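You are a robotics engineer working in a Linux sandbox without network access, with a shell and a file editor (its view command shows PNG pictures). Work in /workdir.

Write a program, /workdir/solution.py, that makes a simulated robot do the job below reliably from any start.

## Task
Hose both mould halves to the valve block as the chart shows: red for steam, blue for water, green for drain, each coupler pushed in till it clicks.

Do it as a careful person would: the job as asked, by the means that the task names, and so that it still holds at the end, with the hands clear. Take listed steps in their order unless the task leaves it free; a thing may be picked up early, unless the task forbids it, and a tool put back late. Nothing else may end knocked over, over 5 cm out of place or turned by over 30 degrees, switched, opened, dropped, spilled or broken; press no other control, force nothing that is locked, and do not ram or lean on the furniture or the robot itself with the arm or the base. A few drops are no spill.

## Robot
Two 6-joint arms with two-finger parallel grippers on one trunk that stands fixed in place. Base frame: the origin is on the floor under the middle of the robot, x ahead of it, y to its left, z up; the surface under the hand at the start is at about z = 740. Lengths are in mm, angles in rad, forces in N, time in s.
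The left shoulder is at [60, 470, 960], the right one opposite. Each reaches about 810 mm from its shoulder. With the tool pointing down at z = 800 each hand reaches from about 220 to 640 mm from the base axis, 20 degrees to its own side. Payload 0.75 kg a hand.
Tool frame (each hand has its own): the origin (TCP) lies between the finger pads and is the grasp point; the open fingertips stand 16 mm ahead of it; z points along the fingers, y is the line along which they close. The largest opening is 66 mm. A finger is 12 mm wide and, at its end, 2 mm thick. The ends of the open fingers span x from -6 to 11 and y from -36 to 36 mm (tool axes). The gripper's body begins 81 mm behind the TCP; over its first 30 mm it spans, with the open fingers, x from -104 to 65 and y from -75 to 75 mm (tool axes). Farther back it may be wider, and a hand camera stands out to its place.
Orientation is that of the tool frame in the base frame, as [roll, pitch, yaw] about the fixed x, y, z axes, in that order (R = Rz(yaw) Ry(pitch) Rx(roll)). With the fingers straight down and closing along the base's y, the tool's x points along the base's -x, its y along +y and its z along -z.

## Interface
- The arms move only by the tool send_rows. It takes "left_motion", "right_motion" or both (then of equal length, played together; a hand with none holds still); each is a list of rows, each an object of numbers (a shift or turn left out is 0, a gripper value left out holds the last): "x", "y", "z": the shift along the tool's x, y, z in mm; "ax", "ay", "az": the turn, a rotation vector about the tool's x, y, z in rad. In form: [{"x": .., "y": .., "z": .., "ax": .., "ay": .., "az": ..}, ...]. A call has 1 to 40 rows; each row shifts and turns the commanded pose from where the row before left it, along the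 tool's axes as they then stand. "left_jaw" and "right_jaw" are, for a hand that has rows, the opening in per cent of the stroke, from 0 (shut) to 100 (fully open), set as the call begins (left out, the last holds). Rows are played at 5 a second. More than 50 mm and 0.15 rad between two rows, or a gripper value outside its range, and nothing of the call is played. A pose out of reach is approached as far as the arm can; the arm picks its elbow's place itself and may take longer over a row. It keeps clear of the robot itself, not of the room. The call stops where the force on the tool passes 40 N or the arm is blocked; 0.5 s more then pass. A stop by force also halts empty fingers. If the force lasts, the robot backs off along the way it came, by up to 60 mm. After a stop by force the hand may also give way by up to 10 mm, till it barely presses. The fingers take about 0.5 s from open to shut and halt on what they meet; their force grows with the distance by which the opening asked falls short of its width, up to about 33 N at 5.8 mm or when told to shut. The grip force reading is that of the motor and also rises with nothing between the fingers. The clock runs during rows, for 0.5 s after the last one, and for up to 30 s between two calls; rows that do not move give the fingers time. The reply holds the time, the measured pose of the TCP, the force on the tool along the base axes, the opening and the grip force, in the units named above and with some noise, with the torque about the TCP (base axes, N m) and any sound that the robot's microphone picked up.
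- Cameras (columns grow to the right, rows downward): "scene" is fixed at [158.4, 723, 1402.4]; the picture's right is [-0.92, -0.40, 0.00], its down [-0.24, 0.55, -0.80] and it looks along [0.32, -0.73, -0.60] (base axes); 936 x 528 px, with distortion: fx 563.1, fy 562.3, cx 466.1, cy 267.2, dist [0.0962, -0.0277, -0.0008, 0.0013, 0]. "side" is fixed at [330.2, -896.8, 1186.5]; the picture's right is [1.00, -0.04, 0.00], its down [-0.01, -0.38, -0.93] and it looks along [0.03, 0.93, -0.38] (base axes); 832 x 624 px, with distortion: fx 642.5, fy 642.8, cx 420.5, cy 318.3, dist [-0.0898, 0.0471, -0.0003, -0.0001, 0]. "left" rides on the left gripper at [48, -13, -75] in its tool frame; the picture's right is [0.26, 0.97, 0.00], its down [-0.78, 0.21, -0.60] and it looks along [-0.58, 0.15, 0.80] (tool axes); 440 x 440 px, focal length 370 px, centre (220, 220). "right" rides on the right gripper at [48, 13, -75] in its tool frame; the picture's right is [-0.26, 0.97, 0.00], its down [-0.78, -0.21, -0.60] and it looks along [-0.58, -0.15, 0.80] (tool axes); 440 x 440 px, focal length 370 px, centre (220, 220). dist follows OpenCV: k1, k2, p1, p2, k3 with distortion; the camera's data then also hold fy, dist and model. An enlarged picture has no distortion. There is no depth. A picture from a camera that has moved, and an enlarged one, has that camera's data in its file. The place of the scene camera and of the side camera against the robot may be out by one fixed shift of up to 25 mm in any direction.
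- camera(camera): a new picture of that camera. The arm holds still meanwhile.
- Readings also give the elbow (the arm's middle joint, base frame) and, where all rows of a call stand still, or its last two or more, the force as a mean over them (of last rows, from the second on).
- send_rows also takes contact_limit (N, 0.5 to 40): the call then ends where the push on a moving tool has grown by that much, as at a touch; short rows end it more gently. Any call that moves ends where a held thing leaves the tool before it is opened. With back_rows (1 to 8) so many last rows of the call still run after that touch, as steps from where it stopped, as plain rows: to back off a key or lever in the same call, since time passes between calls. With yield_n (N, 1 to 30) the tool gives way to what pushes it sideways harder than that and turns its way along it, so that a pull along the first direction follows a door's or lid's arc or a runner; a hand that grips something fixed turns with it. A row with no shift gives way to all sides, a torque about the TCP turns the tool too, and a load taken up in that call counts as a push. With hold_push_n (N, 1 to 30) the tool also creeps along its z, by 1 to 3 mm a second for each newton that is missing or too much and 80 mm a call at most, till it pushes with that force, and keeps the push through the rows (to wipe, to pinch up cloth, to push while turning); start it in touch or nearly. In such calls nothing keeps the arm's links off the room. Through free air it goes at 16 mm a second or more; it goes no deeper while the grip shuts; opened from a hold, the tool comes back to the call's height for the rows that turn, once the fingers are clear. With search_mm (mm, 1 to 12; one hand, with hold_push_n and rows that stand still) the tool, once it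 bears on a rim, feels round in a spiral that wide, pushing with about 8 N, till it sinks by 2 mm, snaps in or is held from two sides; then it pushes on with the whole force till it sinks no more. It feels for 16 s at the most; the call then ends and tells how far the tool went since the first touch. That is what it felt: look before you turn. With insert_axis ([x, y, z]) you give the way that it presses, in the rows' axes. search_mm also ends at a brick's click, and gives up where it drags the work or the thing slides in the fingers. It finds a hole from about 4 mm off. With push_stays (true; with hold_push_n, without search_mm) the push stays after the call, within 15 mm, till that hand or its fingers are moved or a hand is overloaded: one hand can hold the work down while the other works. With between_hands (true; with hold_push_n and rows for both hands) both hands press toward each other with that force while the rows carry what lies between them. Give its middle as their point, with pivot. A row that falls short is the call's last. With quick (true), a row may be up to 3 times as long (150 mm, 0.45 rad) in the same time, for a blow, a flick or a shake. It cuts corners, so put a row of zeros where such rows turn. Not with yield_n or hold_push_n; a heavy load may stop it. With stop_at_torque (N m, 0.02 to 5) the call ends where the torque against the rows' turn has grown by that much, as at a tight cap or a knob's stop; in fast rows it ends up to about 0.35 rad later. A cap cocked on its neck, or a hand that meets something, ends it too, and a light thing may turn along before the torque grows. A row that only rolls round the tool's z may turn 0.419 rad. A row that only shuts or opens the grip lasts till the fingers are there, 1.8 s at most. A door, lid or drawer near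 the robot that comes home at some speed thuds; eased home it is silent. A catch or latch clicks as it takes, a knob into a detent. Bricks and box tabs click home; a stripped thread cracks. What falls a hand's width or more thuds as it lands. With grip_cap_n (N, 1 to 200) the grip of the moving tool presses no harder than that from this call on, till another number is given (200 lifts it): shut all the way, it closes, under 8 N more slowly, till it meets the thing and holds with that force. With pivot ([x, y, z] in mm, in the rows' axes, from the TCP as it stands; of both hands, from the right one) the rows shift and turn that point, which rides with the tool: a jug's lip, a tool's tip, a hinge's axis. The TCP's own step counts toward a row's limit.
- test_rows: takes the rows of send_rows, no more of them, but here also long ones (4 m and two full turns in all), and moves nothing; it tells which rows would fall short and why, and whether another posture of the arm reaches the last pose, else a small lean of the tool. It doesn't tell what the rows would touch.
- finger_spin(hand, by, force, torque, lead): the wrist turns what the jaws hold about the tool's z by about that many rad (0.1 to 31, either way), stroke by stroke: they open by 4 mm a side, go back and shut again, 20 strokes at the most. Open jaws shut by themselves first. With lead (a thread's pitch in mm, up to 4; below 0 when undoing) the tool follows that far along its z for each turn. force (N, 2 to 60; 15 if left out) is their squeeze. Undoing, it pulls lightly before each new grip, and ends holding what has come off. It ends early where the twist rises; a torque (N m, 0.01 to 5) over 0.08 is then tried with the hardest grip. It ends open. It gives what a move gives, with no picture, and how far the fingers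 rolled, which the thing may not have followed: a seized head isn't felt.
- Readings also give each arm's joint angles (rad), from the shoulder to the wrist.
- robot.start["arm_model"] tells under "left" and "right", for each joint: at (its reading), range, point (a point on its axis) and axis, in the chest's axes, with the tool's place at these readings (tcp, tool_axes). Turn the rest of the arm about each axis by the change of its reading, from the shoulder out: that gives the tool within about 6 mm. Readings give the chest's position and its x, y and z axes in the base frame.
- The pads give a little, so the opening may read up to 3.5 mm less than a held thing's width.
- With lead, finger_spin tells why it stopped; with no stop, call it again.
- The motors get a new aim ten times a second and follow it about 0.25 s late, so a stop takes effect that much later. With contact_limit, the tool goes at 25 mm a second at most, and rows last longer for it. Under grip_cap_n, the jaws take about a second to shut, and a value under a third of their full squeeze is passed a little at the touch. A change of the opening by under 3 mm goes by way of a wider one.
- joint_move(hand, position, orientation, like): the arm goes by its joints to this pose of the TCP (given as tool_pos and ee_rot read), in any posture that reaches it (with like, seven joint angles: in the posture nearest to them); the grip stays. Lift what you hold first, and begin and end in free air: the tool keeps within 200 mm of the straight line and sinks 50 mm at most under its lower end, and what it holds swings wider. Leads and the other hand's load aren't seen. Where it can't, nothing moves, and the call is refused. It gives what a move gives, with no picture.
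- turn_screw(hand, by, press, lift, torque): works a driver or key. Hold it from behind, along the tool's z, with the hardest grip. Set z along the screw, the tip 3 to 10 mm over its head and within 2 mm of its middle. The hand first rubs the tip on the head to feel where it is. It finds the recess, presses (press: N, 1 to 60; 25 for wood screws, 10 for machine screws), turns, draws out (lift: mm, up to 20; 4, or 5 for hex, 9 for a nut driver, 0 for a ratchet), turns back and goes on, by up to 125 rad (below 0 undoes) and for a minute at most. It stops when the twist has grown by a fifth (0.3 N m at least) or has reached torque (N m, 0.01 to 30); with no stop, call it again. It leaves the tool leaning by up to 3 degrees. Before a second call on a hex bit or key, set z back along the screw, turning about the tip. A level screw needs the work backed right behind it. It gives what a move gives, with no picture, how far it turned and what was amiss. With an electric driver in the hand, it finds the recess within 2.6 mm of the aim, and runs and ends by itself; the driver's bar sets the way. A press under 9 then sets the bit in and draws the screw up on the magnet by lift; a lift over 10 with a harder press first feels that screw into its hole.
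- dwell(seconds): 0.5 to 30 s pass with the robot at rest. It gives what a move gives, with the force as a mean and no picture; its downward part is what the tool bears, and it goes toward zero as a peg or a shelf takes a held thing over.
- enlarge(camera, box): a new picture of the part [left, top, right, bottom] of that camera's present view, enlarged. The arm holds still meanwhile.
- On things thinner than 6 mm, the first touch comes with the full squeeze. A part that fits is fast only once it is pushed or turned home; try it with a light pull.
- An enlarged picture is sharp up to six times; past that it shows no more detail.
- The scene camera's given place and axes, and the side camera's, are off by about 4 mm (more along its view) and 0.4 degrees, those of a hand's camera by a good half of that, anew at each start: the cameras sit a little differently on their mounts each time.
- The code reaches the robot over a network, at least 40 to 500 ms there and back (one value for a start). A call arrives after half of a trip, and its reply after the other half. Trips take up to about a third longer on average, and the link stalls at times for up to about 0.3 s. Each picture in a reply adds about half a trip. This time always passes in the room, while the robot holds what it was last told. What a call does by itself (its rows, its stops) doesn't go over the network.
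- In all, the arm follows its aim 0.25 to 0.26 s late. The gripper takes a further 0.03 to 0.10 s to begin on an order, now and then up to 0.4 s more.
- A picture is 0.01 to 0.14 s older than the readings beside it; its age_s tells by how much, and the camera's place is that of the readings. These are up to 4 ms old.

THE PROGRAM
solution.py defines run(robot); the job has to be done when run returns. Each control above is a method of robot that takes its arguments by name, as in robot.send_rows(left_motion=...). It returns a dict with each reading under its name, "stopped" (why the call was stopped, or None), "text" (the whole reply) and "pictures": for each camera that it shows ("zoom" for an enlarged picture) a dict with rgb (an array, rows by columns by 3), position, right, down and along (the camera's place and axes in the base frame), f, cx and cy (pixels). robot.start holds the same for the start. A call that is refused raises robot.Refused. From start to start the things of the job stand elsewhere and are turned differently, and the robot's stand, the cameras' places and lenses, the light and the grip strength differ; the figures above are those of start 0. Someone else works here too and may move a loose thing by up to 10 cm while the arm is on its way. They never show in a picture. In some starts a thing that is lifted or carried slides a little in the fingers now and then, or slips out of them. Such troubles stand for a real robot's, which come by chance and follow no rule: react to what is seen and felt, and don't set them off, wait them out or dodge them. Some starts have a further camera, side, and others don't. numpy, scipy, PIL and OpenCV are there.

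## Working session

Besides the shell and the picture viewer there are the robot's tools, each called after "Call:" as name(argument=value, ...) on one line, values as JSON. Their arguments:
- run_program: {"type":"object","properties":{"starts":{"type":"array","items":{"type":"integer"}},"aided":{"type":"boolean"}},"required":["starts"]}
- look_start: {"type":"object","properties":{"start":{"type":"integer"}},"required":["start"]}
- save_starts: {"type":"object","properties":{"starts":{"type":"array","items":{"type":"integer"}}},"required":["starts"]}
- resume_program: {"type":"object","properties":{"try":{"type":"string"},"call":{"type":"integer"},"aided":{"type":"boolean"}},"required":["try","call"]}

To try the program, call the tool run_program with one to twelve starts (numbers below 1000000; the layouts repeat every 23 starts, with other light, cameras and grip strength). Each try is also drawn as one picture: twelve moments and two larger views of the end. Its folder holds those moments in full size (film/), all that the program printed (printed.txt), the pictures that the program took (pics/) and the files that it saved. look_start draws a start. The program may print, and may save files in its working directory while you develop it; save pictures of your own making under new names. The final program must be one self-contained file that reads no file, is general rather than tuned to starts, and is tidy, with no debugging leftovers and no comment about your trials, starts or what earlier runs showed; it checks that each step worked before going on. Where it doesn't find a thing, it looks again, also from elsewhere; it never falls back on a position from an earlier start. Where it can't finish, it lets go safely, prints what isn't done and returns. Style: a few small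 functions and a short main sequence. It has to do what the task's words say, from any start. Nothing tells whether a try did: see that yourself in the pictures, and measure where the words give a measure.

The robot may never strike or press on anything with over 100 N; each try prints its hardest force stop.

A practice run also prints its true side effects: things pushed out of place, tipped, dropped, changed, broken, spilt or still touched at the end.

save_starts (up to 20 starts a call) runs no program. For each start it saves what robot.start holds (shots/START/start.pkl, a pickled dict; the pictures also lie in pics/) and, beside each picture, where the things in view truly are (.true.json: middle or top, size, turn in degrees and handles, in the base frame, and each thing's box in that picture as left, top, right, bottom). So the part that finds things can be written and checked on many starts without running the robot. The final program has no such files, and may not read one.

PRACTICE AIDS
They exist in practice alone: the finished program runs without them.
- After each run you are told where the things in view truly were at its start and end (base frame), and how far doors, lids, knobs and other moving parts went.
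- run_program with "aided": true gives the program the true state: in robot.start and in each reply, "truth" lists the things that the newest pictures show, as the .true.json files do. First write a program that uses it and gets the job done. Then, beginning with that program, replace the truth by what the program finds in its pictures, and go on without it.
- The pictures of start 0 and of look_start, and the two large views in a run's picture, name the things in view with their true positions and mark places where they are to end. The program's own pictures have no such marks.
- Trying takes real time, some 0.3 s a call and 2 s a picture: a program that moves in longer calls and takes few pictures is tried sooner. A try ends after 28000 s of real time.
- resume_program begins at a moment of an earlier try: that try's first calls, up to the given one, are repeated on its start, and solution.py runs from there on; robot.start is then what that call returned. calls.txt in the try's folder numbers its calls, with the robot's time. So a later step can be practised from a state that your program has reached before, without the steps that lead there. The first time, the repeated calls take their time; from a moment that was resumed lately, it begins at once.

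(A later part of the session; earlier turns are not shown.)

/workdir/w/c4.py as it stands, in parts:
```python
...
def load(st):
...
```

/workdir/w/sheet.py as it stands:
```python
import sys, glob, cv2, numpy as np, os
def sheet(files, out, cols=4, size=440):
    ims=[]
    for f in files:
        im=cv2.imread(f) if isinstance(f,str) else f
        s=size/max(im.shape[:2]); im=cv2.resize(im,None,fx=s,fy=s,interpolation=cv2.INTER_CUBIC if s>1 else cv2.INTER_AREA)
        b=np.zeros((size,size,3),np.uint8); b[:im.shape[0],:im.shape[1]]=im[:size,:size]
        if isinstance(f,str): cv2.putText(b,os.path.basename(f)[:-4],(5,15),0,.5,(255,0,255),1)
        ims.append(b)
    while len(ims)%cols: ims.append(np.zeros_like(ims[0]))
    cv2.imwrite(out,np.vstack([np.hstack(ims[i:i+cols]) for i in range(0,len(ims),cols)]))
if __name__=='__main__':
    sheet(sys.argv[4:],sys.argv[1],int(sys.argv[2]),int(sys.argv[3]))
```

View /workdir/runs/014_start8/film.png

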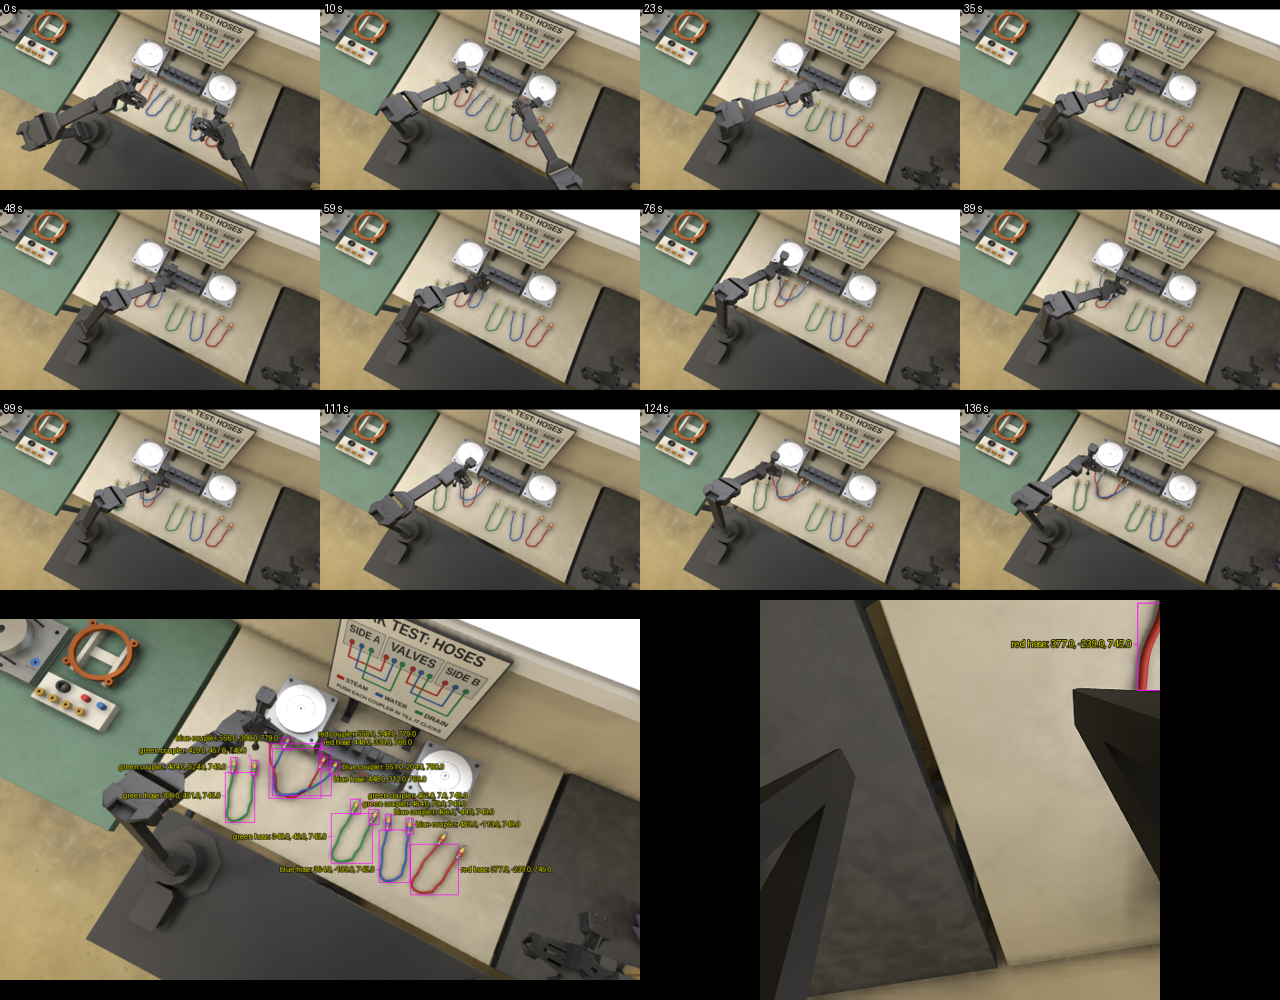

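View /workdir/w/lay.png

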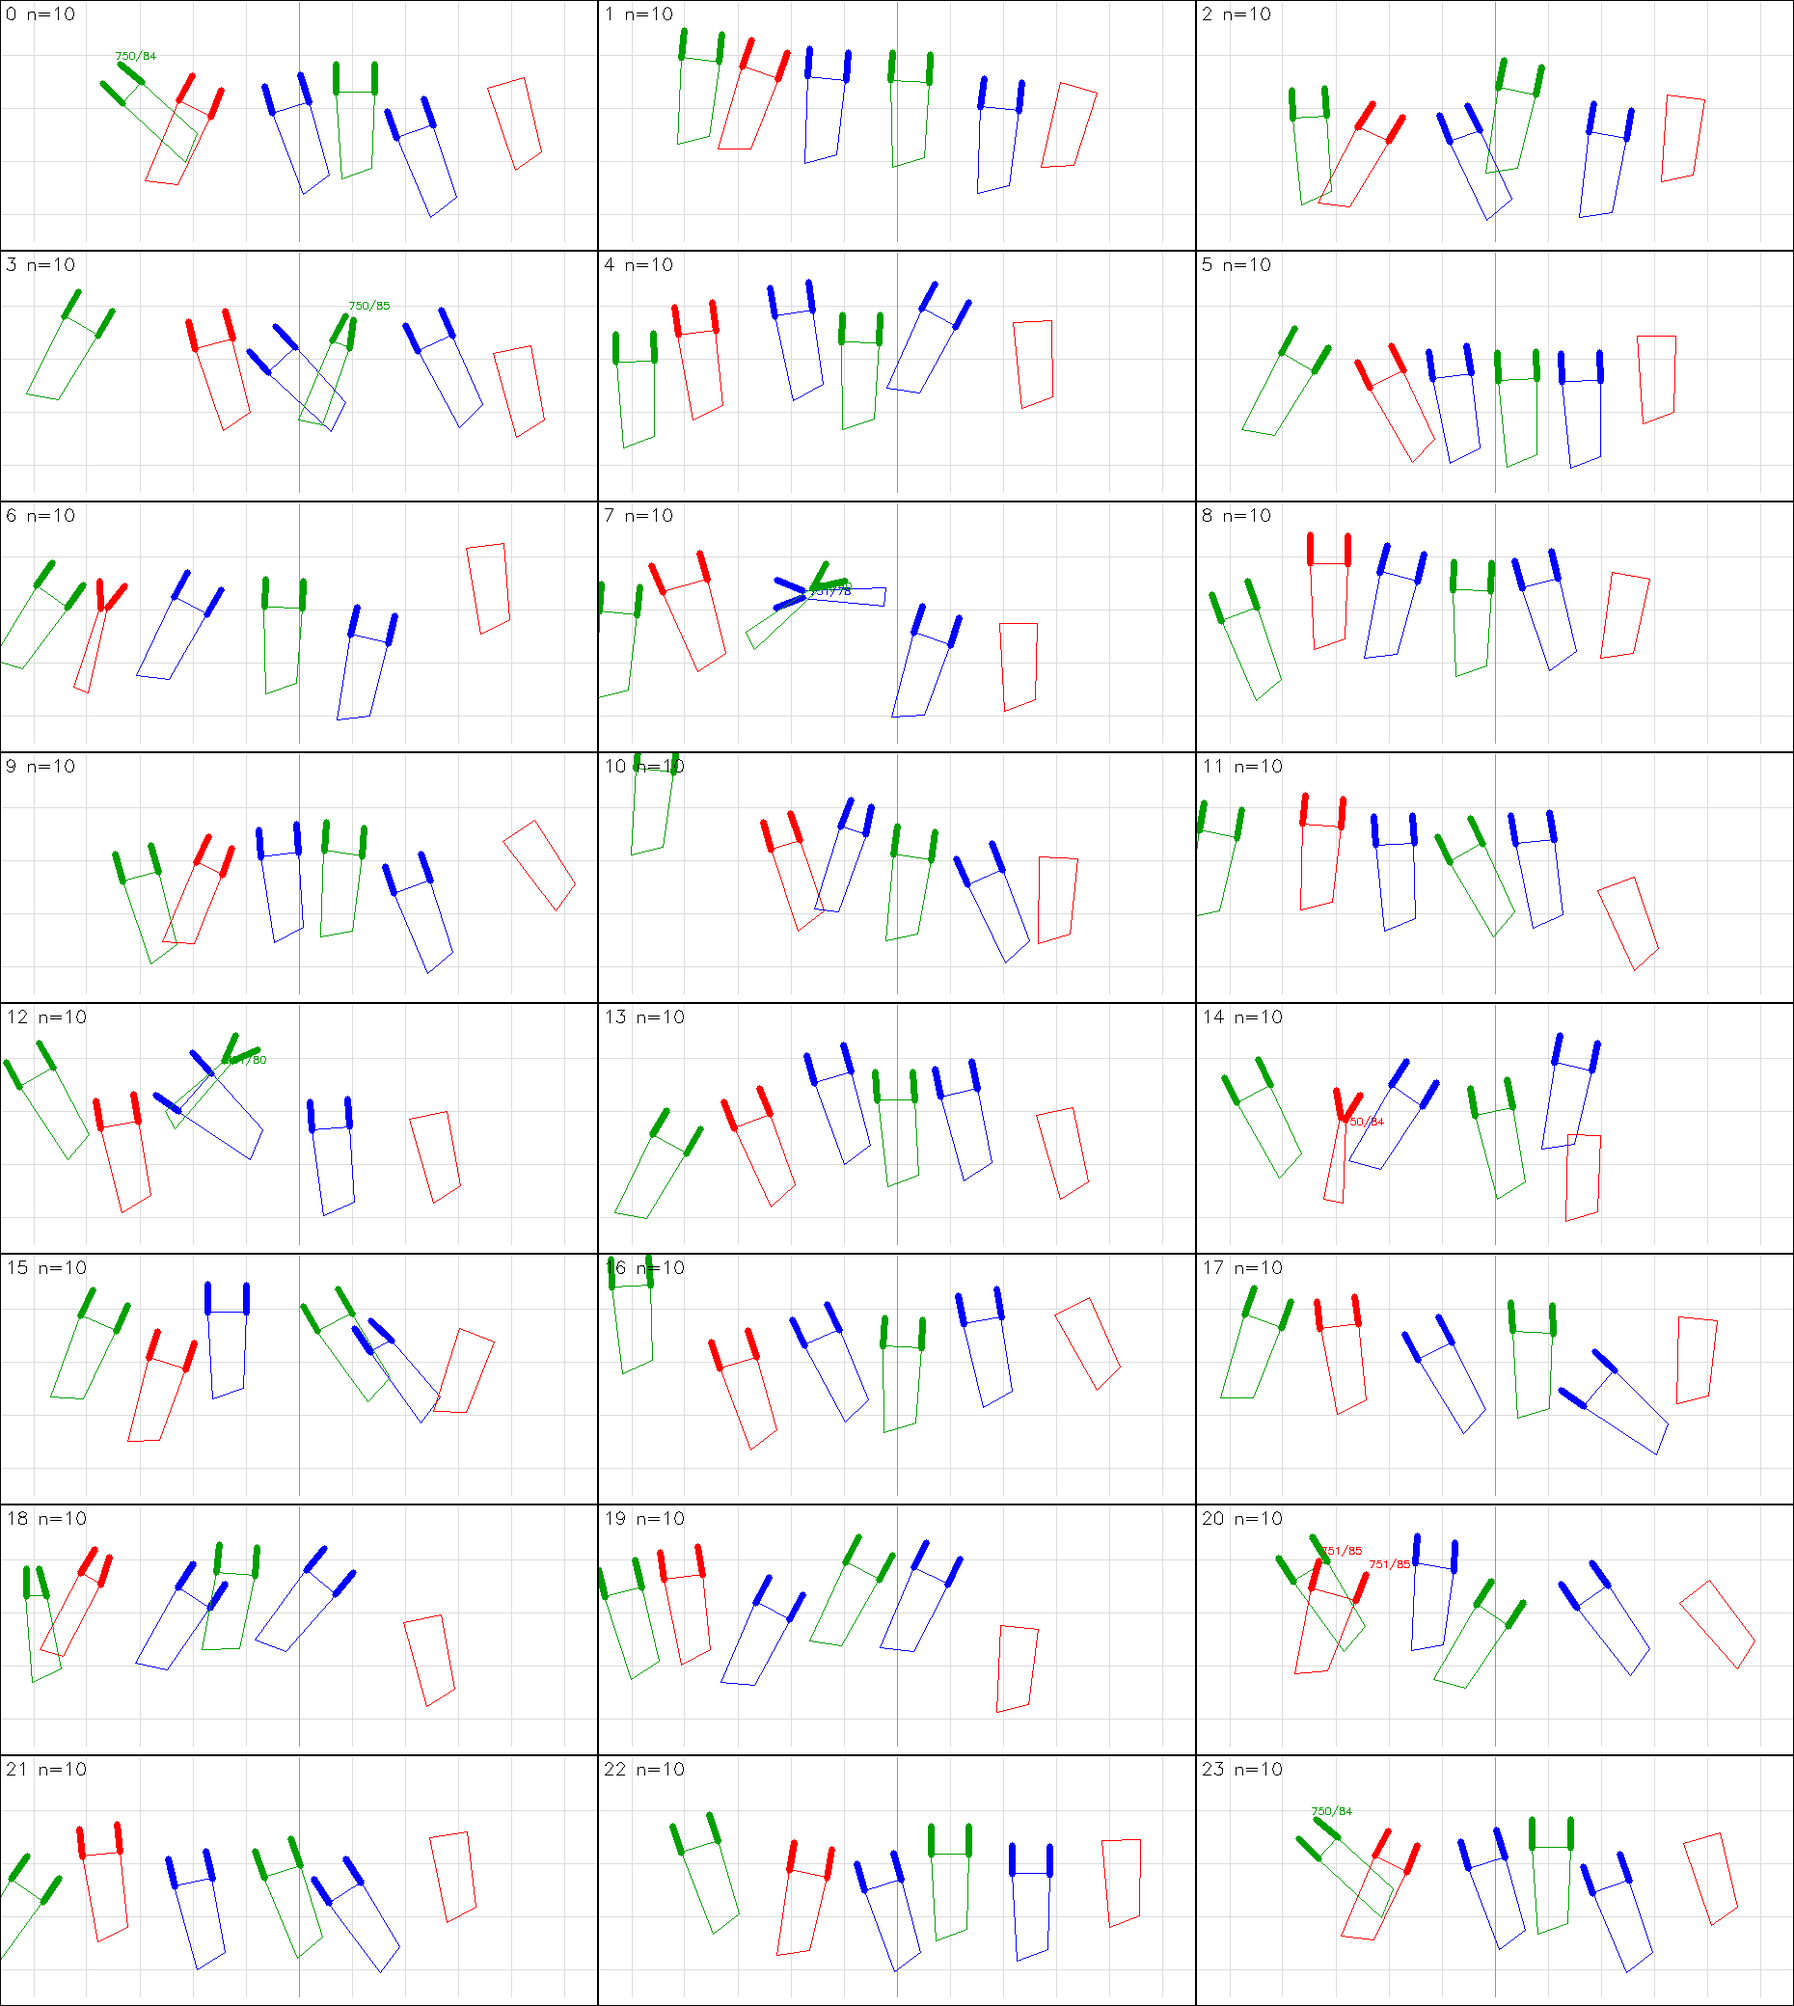

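```bash
cd /workdir; ls runs/014_start{0,1,5,13}/k* | tr '\n' ' '; python3 w/sheet.py w/s.jpg 4 440 runs/014_start0/k007_over.jpg runs/014_start0/k010_over.jpg runs/014_start0/k011_close.jpg runs/014_start0/k012_close.jpg $(ls runs/014_start1/k*.jpg | tail -6 | sed -n '1p;4,6p') $(ls runs/014_start5/k*.jpg | tail -6 | sed -n '1p;3p;5,6p') $(ls runs/014_start13/k*.jpg | tail -6 | sed -n '1p;4,6p')
```

```text
runs/014_start0/k001_over.jpg runs/014_start0/k002_close.jpg runs/014_start0/k003_port.jpg runs/014_start0/k004_over.jpg runs/014_start0/k005_close.jpg runs/014_start0/k006_port.jpg runs/014_start0/k007_over.jpg runs/014_start0/k008_close.jpg runs/014_start0/k009_port.jpg runs/014_start0/k010_over.jpg runs/014_start0/k011_close.jpg runs/014_start0/k012_close.jpg runs/014_start1/k001_over.jpg runs/014_start1/k002_close.jpg runs/014_start1/k003_port.jpg runs/014_start1/k004_in.jpg runs/014_start1/k005_over.jpg runs/014_start1/k006_close.jpg runs/014_start1/k007_port.jpg runs/014_start1/k008_in.jpg runs/014_start1/k009_over.jpg runs/014_start1/k010_close.jpg runs/014_start1/k011_port.jpg runs/014_start1/k012_over.jpg runs/014_start1/k013_close.jpg runs/014_start1/k014_close.jpg runs/014_start13/k001_over.jpg runs/014_start13/k002_close.jpg runs/014_start13/k003_port.jpg runs/014_start13/k004_over.jpg runs/014_start13/k005_close.jpg runs/014_start13/k006_port.jpg runs/014_start13/k007_over.jpg runs/014_start13/k008_close.jpg runs/014_start13/k009_port.jpg runs/014_start13/k010_over.jpg runs/014_start13/k011_close.jpg runs/014_start13/k012_port.jpg runs/014_start5/k001_over.jpg runs/014_start5/k002_close.jpg runs/014_start5/k003_port.jpg runs/014_start5/k004_over.jpg runs/014_start5/k005_close.jpg runs/014_start5/k006_port.jpg runs/014_start5/k007_over.jpg runs/014_start5/k008_close.jpg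 runs/014_start5/k009_port.jpg runs/014_start5/k010_in.jpg runs/014_start5/k011_over.jpg runs/014_start5/k012_close.jpg 
```

View /workdir/w/s.jpg

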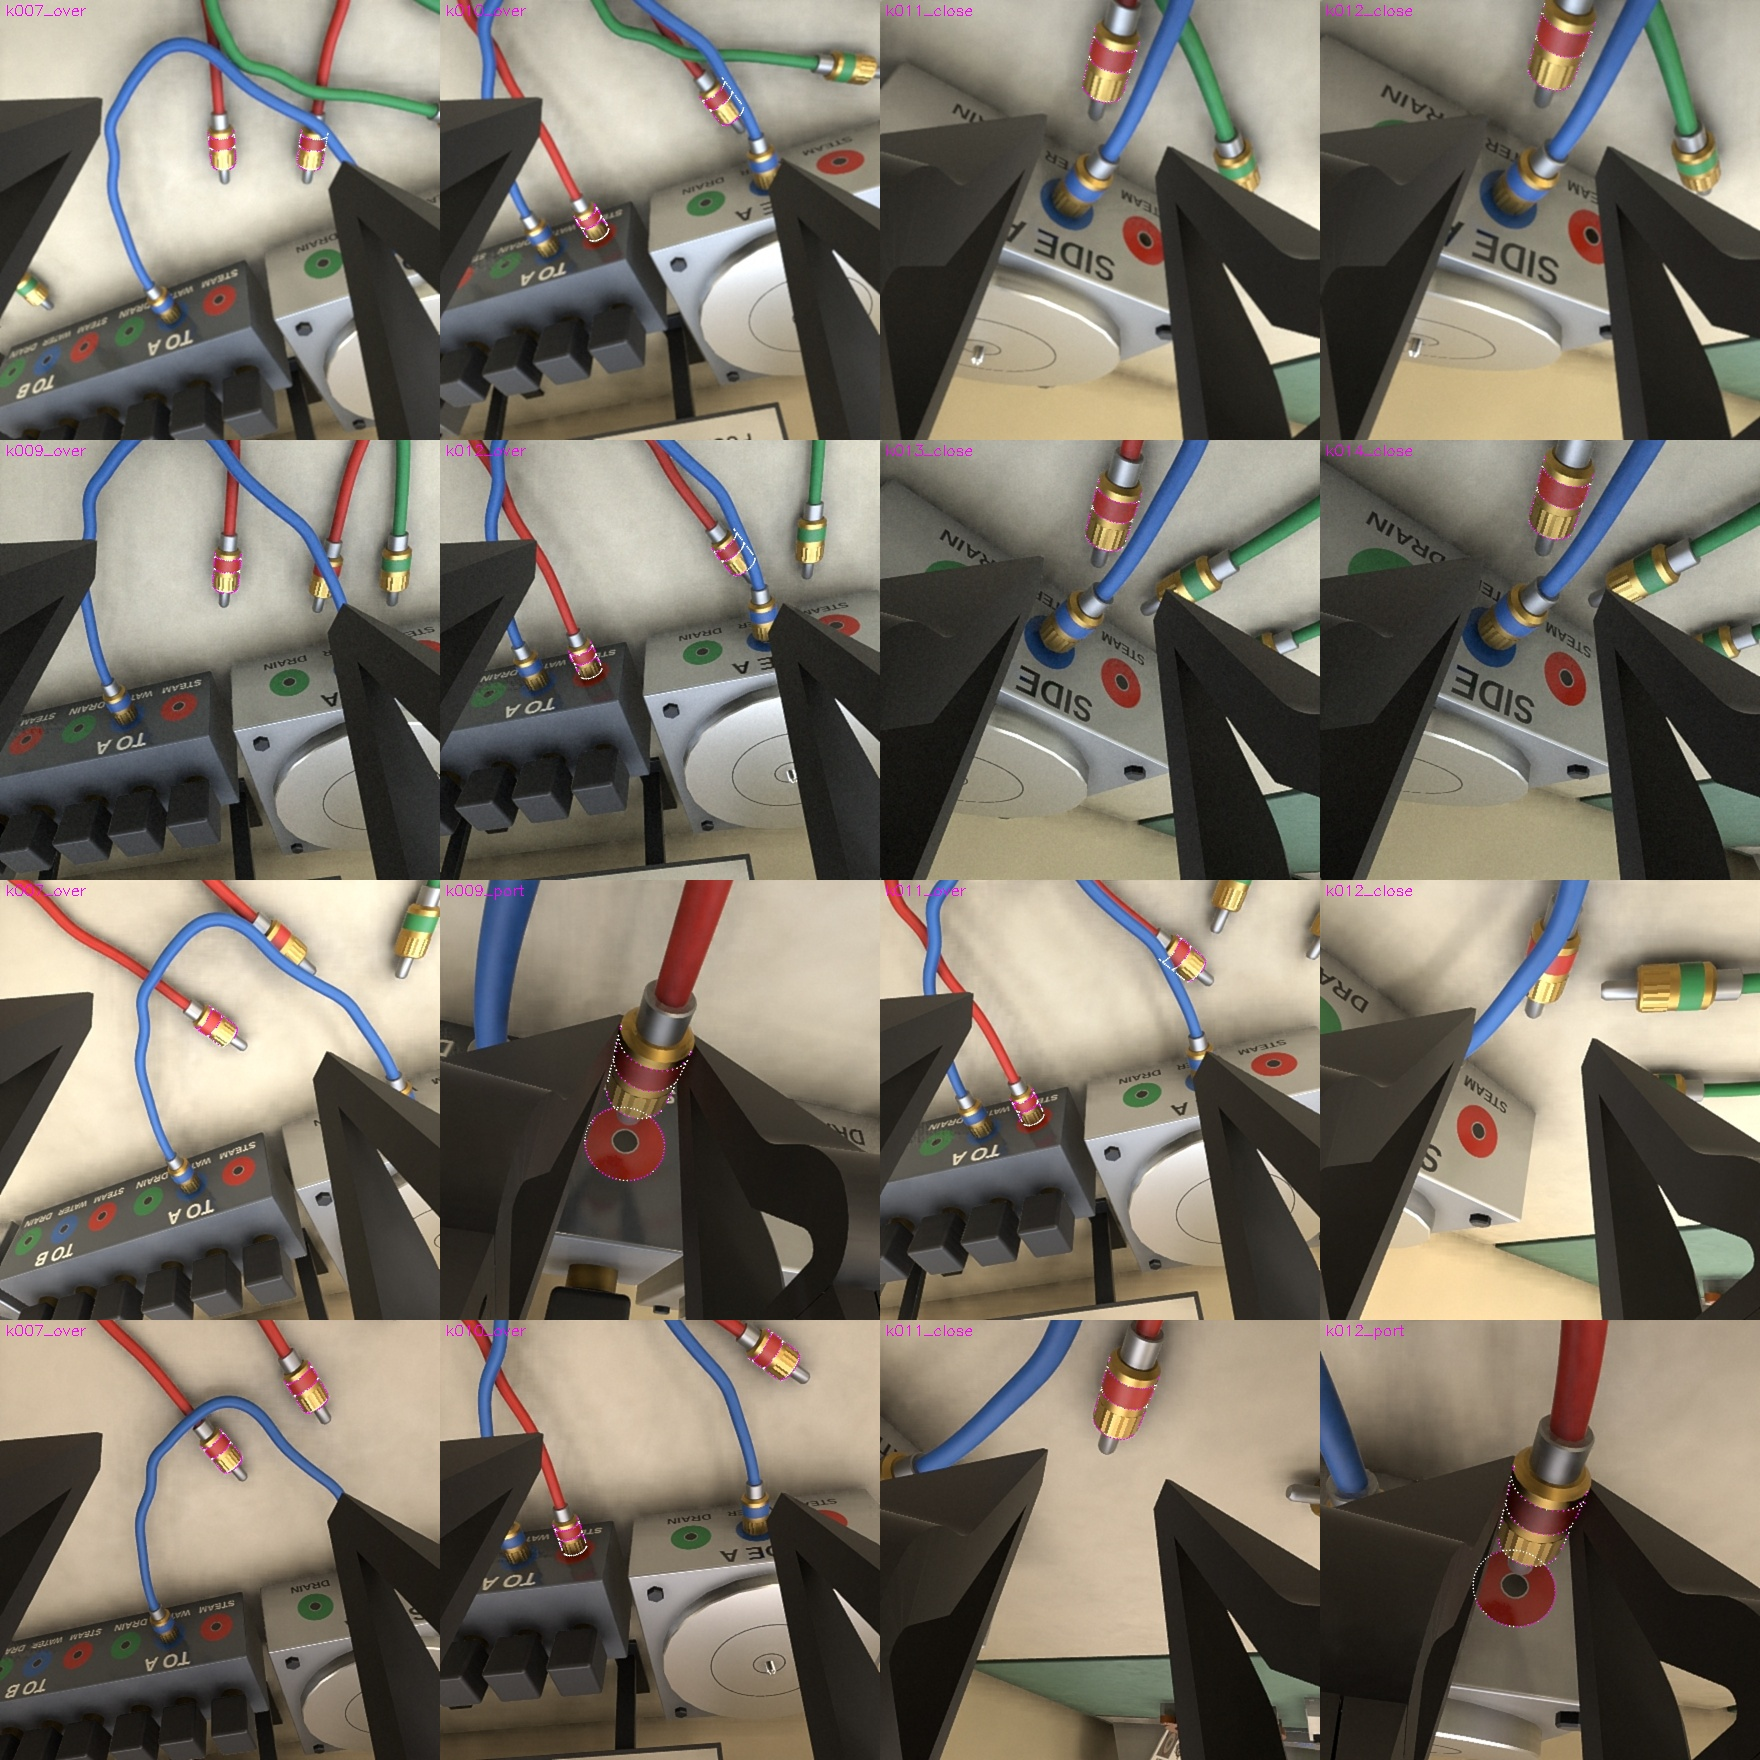

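```bash
cd /workdir; tail -24 runs/014_start0/log.txt | cut -c1-260; echo; tail -32 runs/014_start1/log.txt | cut -c1-300
```

```text
   off [  1.12   4.35 -14.94] [1.08 0.98 0.48]
l t 88.60 at [399.1 196.8 941.3] lag [-1 -1 -2  0  7 -4] F [6.70, -6.30, -0.40] w 66.00
   off [ 0.43 -0.82 -0.93] [-0.13 -0.19  0.15]
PIC 10 over
PLAN 0 <R [443.5 219.3 766.8] [0.945, 0.314, -0.089] q0.42> 0.35 0 0
l t 91.30 at [439.7 214.5 840.9] lag [-5 14  1  7  3 -2] F [1.60, -1.30, 2.60] w 33.00
   off [ 1.69 -2.96  7.01] [-0.44 -1.01 -0.47]
close look <R [443.5 219.3 766.8] [0.945, 0.314, -0.089] q0.42> <R [451.3 219.7 748.6] [0.946, 0.322, 0.018] q0.75>
PIC 11 close
l t 92.50 at [448.3 216.1 825.4] lag [ 1 12  9  5 -8 -1] F [1.90, -0.90, 4.00] w 33.00
   off [ 3.99 -1.21  7.93] [-0.26 -0.85  0.08]
close look <R [451.3 219.7 748.6] [0.946, 0.322, 0.018] q0.75> <R [451.3 219.5 749.2] [0.947, 0.322, 0.015] q0.77>
PIC 12 close
l t 93.40 at [449.9 217.  793.6] lag [-4 12  1 10  9 -9] F [-0.50, -0.90, 5.30] w 33.00
   off [-2.23 -2.78 -1.96] [-0.53 -0.19 -0.4 ]
l t 94.20 at [452.  218.3 782.8] lag [-6 22  0  6  7 -1] F [-5.40, 2.10, 10.60] w 32.90
   off [-0.06 -1.49  4.23] [-0.21 -0.19 -0.37]
l t 95.40 at [455.9 216.7 772.8] lag [-10  52   5  10 -13   1] F [-10.60, 5.10, 26.90] w 33.50
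   off [ 3.86 -3.02 15.24] [-0.21 -1.19 -0.05]
l t 96.70 at [452.8 218.9 776.6] lag [-16  63  -1  13 -36 -30] F [-7.60, 2.50, 9.60] w 13.70 stopped in row 1 (left hand): the force on the tool passed its limit at 53 N (the readings are from after the stop); the commanded pose is now the measured one
TROUBLE the fingers closed on 14 mm, which is no coupler
l t 99.00 at [451.8 213.8 782.4] lag [ -9  10   7 -10 -11  11] F [-1.60, 0.20, 3.40] w 32.20
l t 100.40 at [442.1 220.7 858.3] lag [ 22 -14 -20  -4  19   5] F [-0.30, 0.90, -5.90] w 32.50
   off [  0.96  10.54 -11.88] [0.43 1.04 0.72]

   off [ -8.58  -0.61 -10.37] [ 1.23  1.21 -0.22]
l t 108.30 at [445.7 232.6 942.1] lag [-16  -5   7   1  -9  -7] F [8.80, -7.20, 0.10] w 65.60
   off [-3.61 -6.22  0.01] [ 0.25  0.26 -0.54]
PIC 12 over
PLAN 0 <R [497.8 269.3 764.7] [0.891, 0.448, -0.067] q0.46> 0.35 0 0
l t 111.00 at [488.3 257.8 843.9] lag [-19  31  -8  -6  -3   6] F [1.20, -1.20, 2.90] w 32.60
   off [-4.22 -8.81 12.19] [-0.73 -0.79 -1.16]
close look <R [497.8 269.3 764.7] [0.891, 0.448, -0.067] q0.46> <R [504.5 270.4 749.1] [0.897, 0.442, 0.018] q0.79>
PIC 13 close
l t 112.20 at [495.9 261.5 830. ] lag [-12  28   0  -8 -15   1] F [1.40, -0.20, 4.00] w 32.60
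   off [-2.05 -5.73 12.56] [-0.51 -0.6  -0.22]
close look <R [504.5 270.4 749.1] [0.897, 0.442, 0.018] q0.79> <R [504.6 270.4 749.5] [0.897, 0.443, 0.014] q0.85>
PIC 14 close
l t 113.30 at [499.1 270.3 791.6] lag [-20  26 -14  -4 -12  -4] F [-5.90, 3.40, 2.50] w 32.60
   off [-6.39 -0.53 -4.01] [ 0.42  0.5  -0.27]
l t 114.10 at [504.9 271.9 777.9] lag [-17  25 -14 -13 -15  11] F [-7.30, 4.20, 3.00] w 32.60
   off [-0.59  1.05 -0.69] [ 0.05  0.46 -0.19]
l t 115.10 at [507.8 271.1 760.2] lag [-13  30 -14 -11  -9   8] F [-0.10, 1.20, 3.20] w 32.60
   off [2.36 0.28 2.58] [-0.38 -0.5   0.13]
l t 116.30 at [507.8 271.2 759.5] lag [-14  29 -15  -6  -7   2] F [-0.70, -0.70, 3.90] w 17.30
held <R [6.6 0.9 8.1] [-0.937, -0.003, 0.35] q0.85>
l t 119.00 at [481.5 323.2 795.6] lag [-43  31 -23 -15 -33 -10] F [-8.80, -0.80, 5.00] w 16.60
   off [-15.93 -14.3    5.71] [ 0.13  1.36 -0.95]
l t 119.80 at [487.3 329.5 786.4] lag [-33  22 -46 -10 -20  -7] F [-22.10, 5.50, 3.30] w 16.60
   off [-22.14  -7.97  -3.46] [ 0.54  2.38 -0.87]
l t 120.80 at [516.5 337.9 785.1] lag [-35  12 -45 -10 -28  -3] F [-23.80, 4.80, 4.00] w 16.60
   off [-2.92  0.49 -4.76] [ 0.49  0.9  -0.26]
find held <R [ 6.6 -0.   8.1] [-0.937, 0.0, 0.35] q0.00> was <R [6.6 0.  8.1] [-0.937, -0.0, 0.35] q0.85>
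TROUBLE the coupler cannot be made out between the fingers
l t 122.40 at [520.  344.3 785.9] lag [-20  12 -41 -10 -28   5] F [-20.10, 4.50, 3.20] w 32.00
l t 124.00 at [488.8 324.9 836. ] lag [-49 -65 -29 -19  18 -16] F [-1.20, -0.40, -0.70] w 34.90 heard: snap stopped in row 3 (left hand): the force on the tool passed its limit at 40 N (the readings are from after the stop); the commanded pose is now the measured one
   off [-21.08 -19.23 -38.13] [ 0.31  4.47 -1.45]
```

```bash
cd /workdir; ls runs/014_start1/pics | tail -4; ls runs/014_start1/film; python3 - <<'E'
import cv2,glob,numpy as np
p=sorted(glob.glob('runs/014_start1/pics/*left.png'))[-1]
a=cv2.imread(p)
f=sorted(glob.glob('runs/014_start1/film/*.png'))
ims=[cv2.imread(x) for x in f[-2:]]
print(ims[0].shape)
ims=[cv2.resize(i[100:400,300:650],None,fx=2,fy=2,interpolation=cv2.INTER_CUBIC) for i in ims]
cv2.imwrite('w/s.jpg',np.hstack([cv2.resize(a,(600,600))]+ims))
E
```

```text
115_left.json
115_left.png
124_left.json
124_left.png
00_0s.png
01_12s.png
02_23s.png
03_30s.png
04_40s.png
05_51s.png
06_64s.png
07_82s.png
08_95s.png
09_101s.png
10_112s.png
11_124s.png
(400, 640, 3)
```

View /workdir/w/s.jpg

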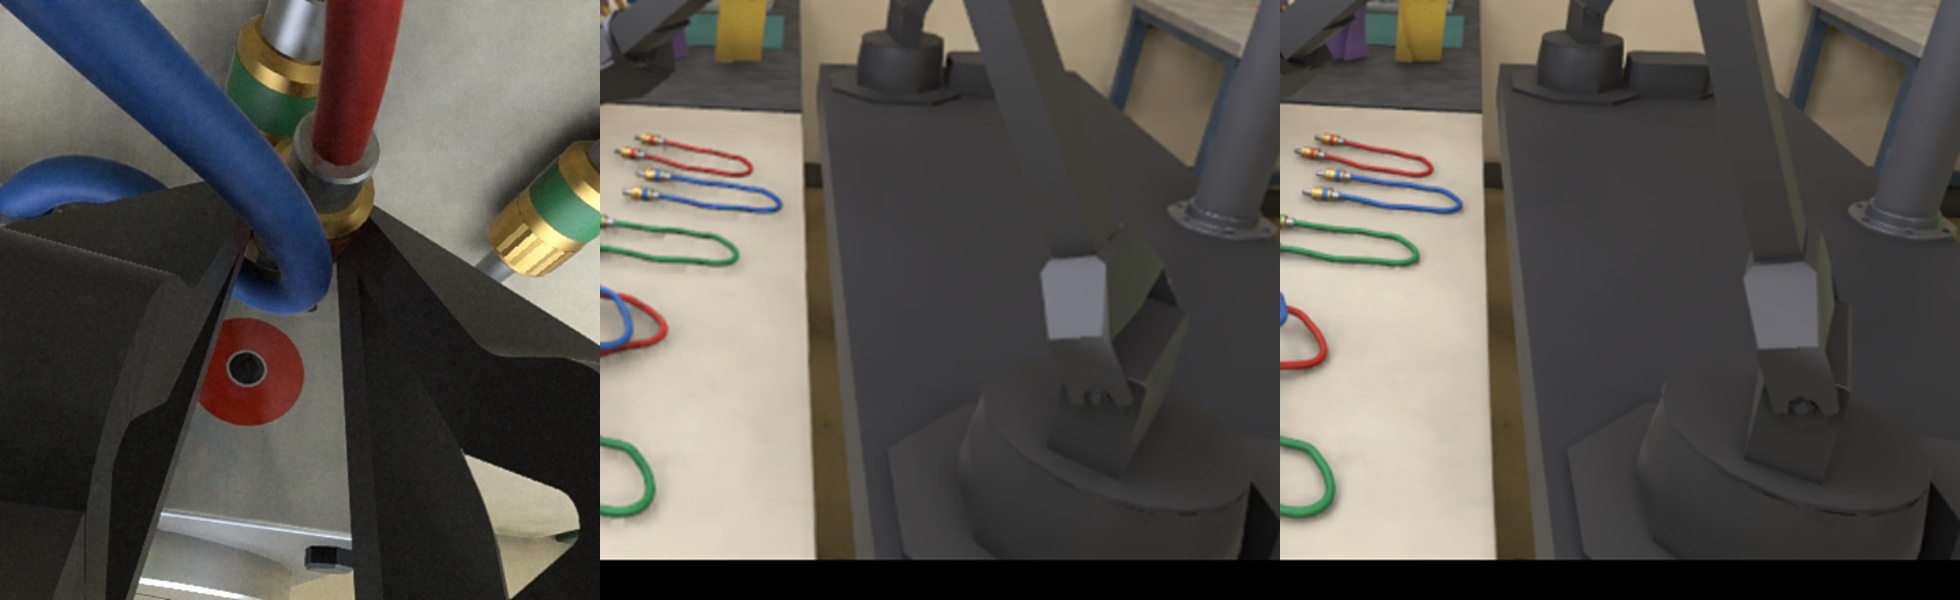

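```bash
cd /workdir; python3 - <<'E'
import pickle,numpy as np
s=pickle.load(open('shots/0/start.pkl','rb'))
m=s['arm_model']['left']
for k in m: print(k,np.round(m[k],3).tolist())
print([k for k in s])
E
cat w/t1.py; nproc; grep -l blocked runs/*/printed.txt runs/*/log.txt 2>/dev/null
```

```text
at [1.058, 0.314, 0.0, 1.138, 0.001, 1.713, 1.054]
range [[-3.054, 3.054], [-1.815, 1.222], [0.0, 0.0], [0.035, 3.107], [-3.054, 3.054], [-1.833, 2.199], [-3.054, 3.054]]
point [[60.0, 470.0, -48.1], [60.0, 470.0, 0.0], [60.0, 470.0, 0.0], [133.3, 339.8, 266.9], [230.6, 166.7, 290.6], [279.3, 80.2, 302.4], [278.1, 82.3, 197.7]]
axis [[0.0, 0.0, -1.0], [0.872, 0.49, 0.0], [0.0, 0.0, 0.0], [0.872, 0.49, 0.0], [-0.487, 0.865, -0.118], [0.872, 0.49, -0.0], [0.012, -0.02, 1.0]]
import sys, pickle, time
exec(open('src/a_core.py').read()+open('src/b_bench.py').read())
np.set_printoptions(precision=1, suppress=True, linewidth=220)
class Fake: pass
COL={'red':1,'blu':2,'gre':3}
for st in (0,23,1,7,18):
    log=pickle.load(open(f'runs/013_start{st}/log.pkl','rb')); rob=Fake(); rob.start=log[0][0]
    truth={(t['name'],tuple(t['centre'])):t for e in log[1:] for k in (1,2) for t in e[k].get('truth',[]) if 'coupler' in t['name']}
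    TC=[(COL[t['name'][:3]],np.array(t['centre'])+[0,0,.3]-8*direction(np.radians(t['yaw']+90)),np.radians(t['yaw']+90)) for t in truth.values()]
    arms=[Arm(rob,'left'),Arm(rob,'right')]; V=[[View(a,rob.start['pictures'][a.side]) for a in arms]]
    for e in log[1:]:
        vs=[]
        for a,k in zip(arms,(1,2)):
            a.note(e[0]); rob.camera=lambda camera: e[k]; vs.append(a.look())
        V.append(vs)
    for use in ((0,1,2,3),(0,1,2,3,5,7),(0,1,2,3,5,7,8,9),range(12)):
        for a in arms: a.errors=np.zeros(12)
        row=Row(arms); t=time.time()
        for i in use:
            for v in V[i]: v.place(); row.add(v)
        t1=time.time(); seen=row.refit(); t2=time.time()
        print(st,len(use),'n',len(row.sightings),'ports',len(seen),'t %.1f %.1f'%(t1-t,t2-t1),row.layout[:2],np.degrees(row.layout[2]).round(1),row.layout[3:],*[np.r_[np.degrees(a.errors[:6]),a.errors[6:9]] for a in arms])
    E=[];t=time.time()
    for vs in V:
        for v in vs:
            v.place()
            for c in (1,2,3):
                for p in find_couplers(v,c):
                    m=min((x for x in TC if x[0]==c),key=lambda x:norm(x[1]-p.at))
                    if norm(m[1]-p.at)<40: E.append(np.r_[p.at-m[1],np.degrees((np.arctan2(p.axis[1],p.axis[0])-m[2]+np.pi)%(2*np.pi)-np.pi),np.degrees(p.axis[2]),p.quality,norm(p.at-v.eye)])
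    E=np.array(E); near=E[:,6]<220
    print('   couplers',len(E),'t',round(time.time()-t,1),'near',np.median(E[near],0),E[near].std(0),'far',np.median(E[~near],0),E[~near].std(0))
2
runs/011_start0/printed.txt
runs/014_start0/log.txtTraceback (most recent call last):
  File "<stdin>", line 4, in <module>
    return _wrapfunc(a, 'round', decimals=decimals, out=out)
    return _wrapit(obj, method, *args, **kwds)
    result = getattr(arr, method)(*args, **kwds)
numpy._core._exceptions._UFuncOutputCastingError: Cannot cast ufunc 'multiply' output from dtype('float64') to dtype('bool') with casting rule 'same_kind'
```

```bash
cd /workdir; grep -n blocked runs/014_start0/log.txt runs/011_start0/printed.txt | cut -c1-420; python3 - <<'E'
import pickle,numpy as np
s=pickle.load(open('shots/0/start.pkl','rb'))
print(s['arm_model']['left'].keys(), [k for k in s])
E
grep -B6 -A3 blocked runs/014_start0/log.txt | cut -c1-200
```

```text
runs/014_start0/log.txt:149:l t 84.20 at [499.7  96.2 788.8] lag [ 0  0  2 -3 -1  1] F [-4.60, 4.20, -1.60] w 16.50 stopped in row 1 (left hand): the arm was blocked; the commanded pose is now the measured one
runs/011_start0/printed.txt:8:31 ['stopped in row 1 (left hand): the arm was blocked; the commanded pose is now the measured one'] [([502.0, 52.0, 779.0], -89.0, 94)] off [11.2  0.9 -0.8] ori [ 0.4 -0.9 -1. ] [-1.8, 2.4, -0.9]
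dict_keys(['at', 'range', 'point', 'axis', 'slides', 'tcp', 'tool_axes']) ['stopped', 'text', 't', 'left_tool_pos', 'left_ee_rot', 'left_force', 'left_moment', 'left_width', 'left_gripper_force', 'left_joint angles', 'left_elbow', 'right_tool_pos', 'right_ee_rot', 'right_force', 'right_moment', 'right_width', 'right_gripper_force', 'right_joint angles', 'right_elbow', 'chest position', 'chest axes', 'pictures', 'arm_model']
PUSH 32
l t 82.60 at [496.2  96.5 789.1] lag [-121  -14  -29  -72  -24    7] F [-33.00, 7.00, -2.40] w 16.50
   tip [14.25  1.19 -1.17] angle [-0.88  0.93]
PUSH 36
l t 83.50 at [500.   96.6 788.8] lag [-135  -19  -28  -70  -17    4] F [-26.70, 1.20, -6.20] w 16.50 heard: snap
   tip [18.21  1.12 -0.97] angle [-1.06  1.84]
l t 84.20 at [499.7  96.2 788.8] lag [ 0  0  2 -3 -1  1] F [-4.60, 4.20, -1.60] w 16.50 stopped in row 1 (left hand): the arm was blocked; the commanded pose is now the measured one
   tip [17.98  0.73 -0.95] angle [-1.01  1.73]
l t 85.60 at [500.1  96.7 789. ] lag [ 0  0  1  5 -1 -1] F [1.20, -1.40, -0.80] w 33.50
l t 86.80 at [496.2 100.8 863.6] lag [  6 -27   2   3   0  -3] F [-0.30, 0.60, -3.90] w 33.50
```

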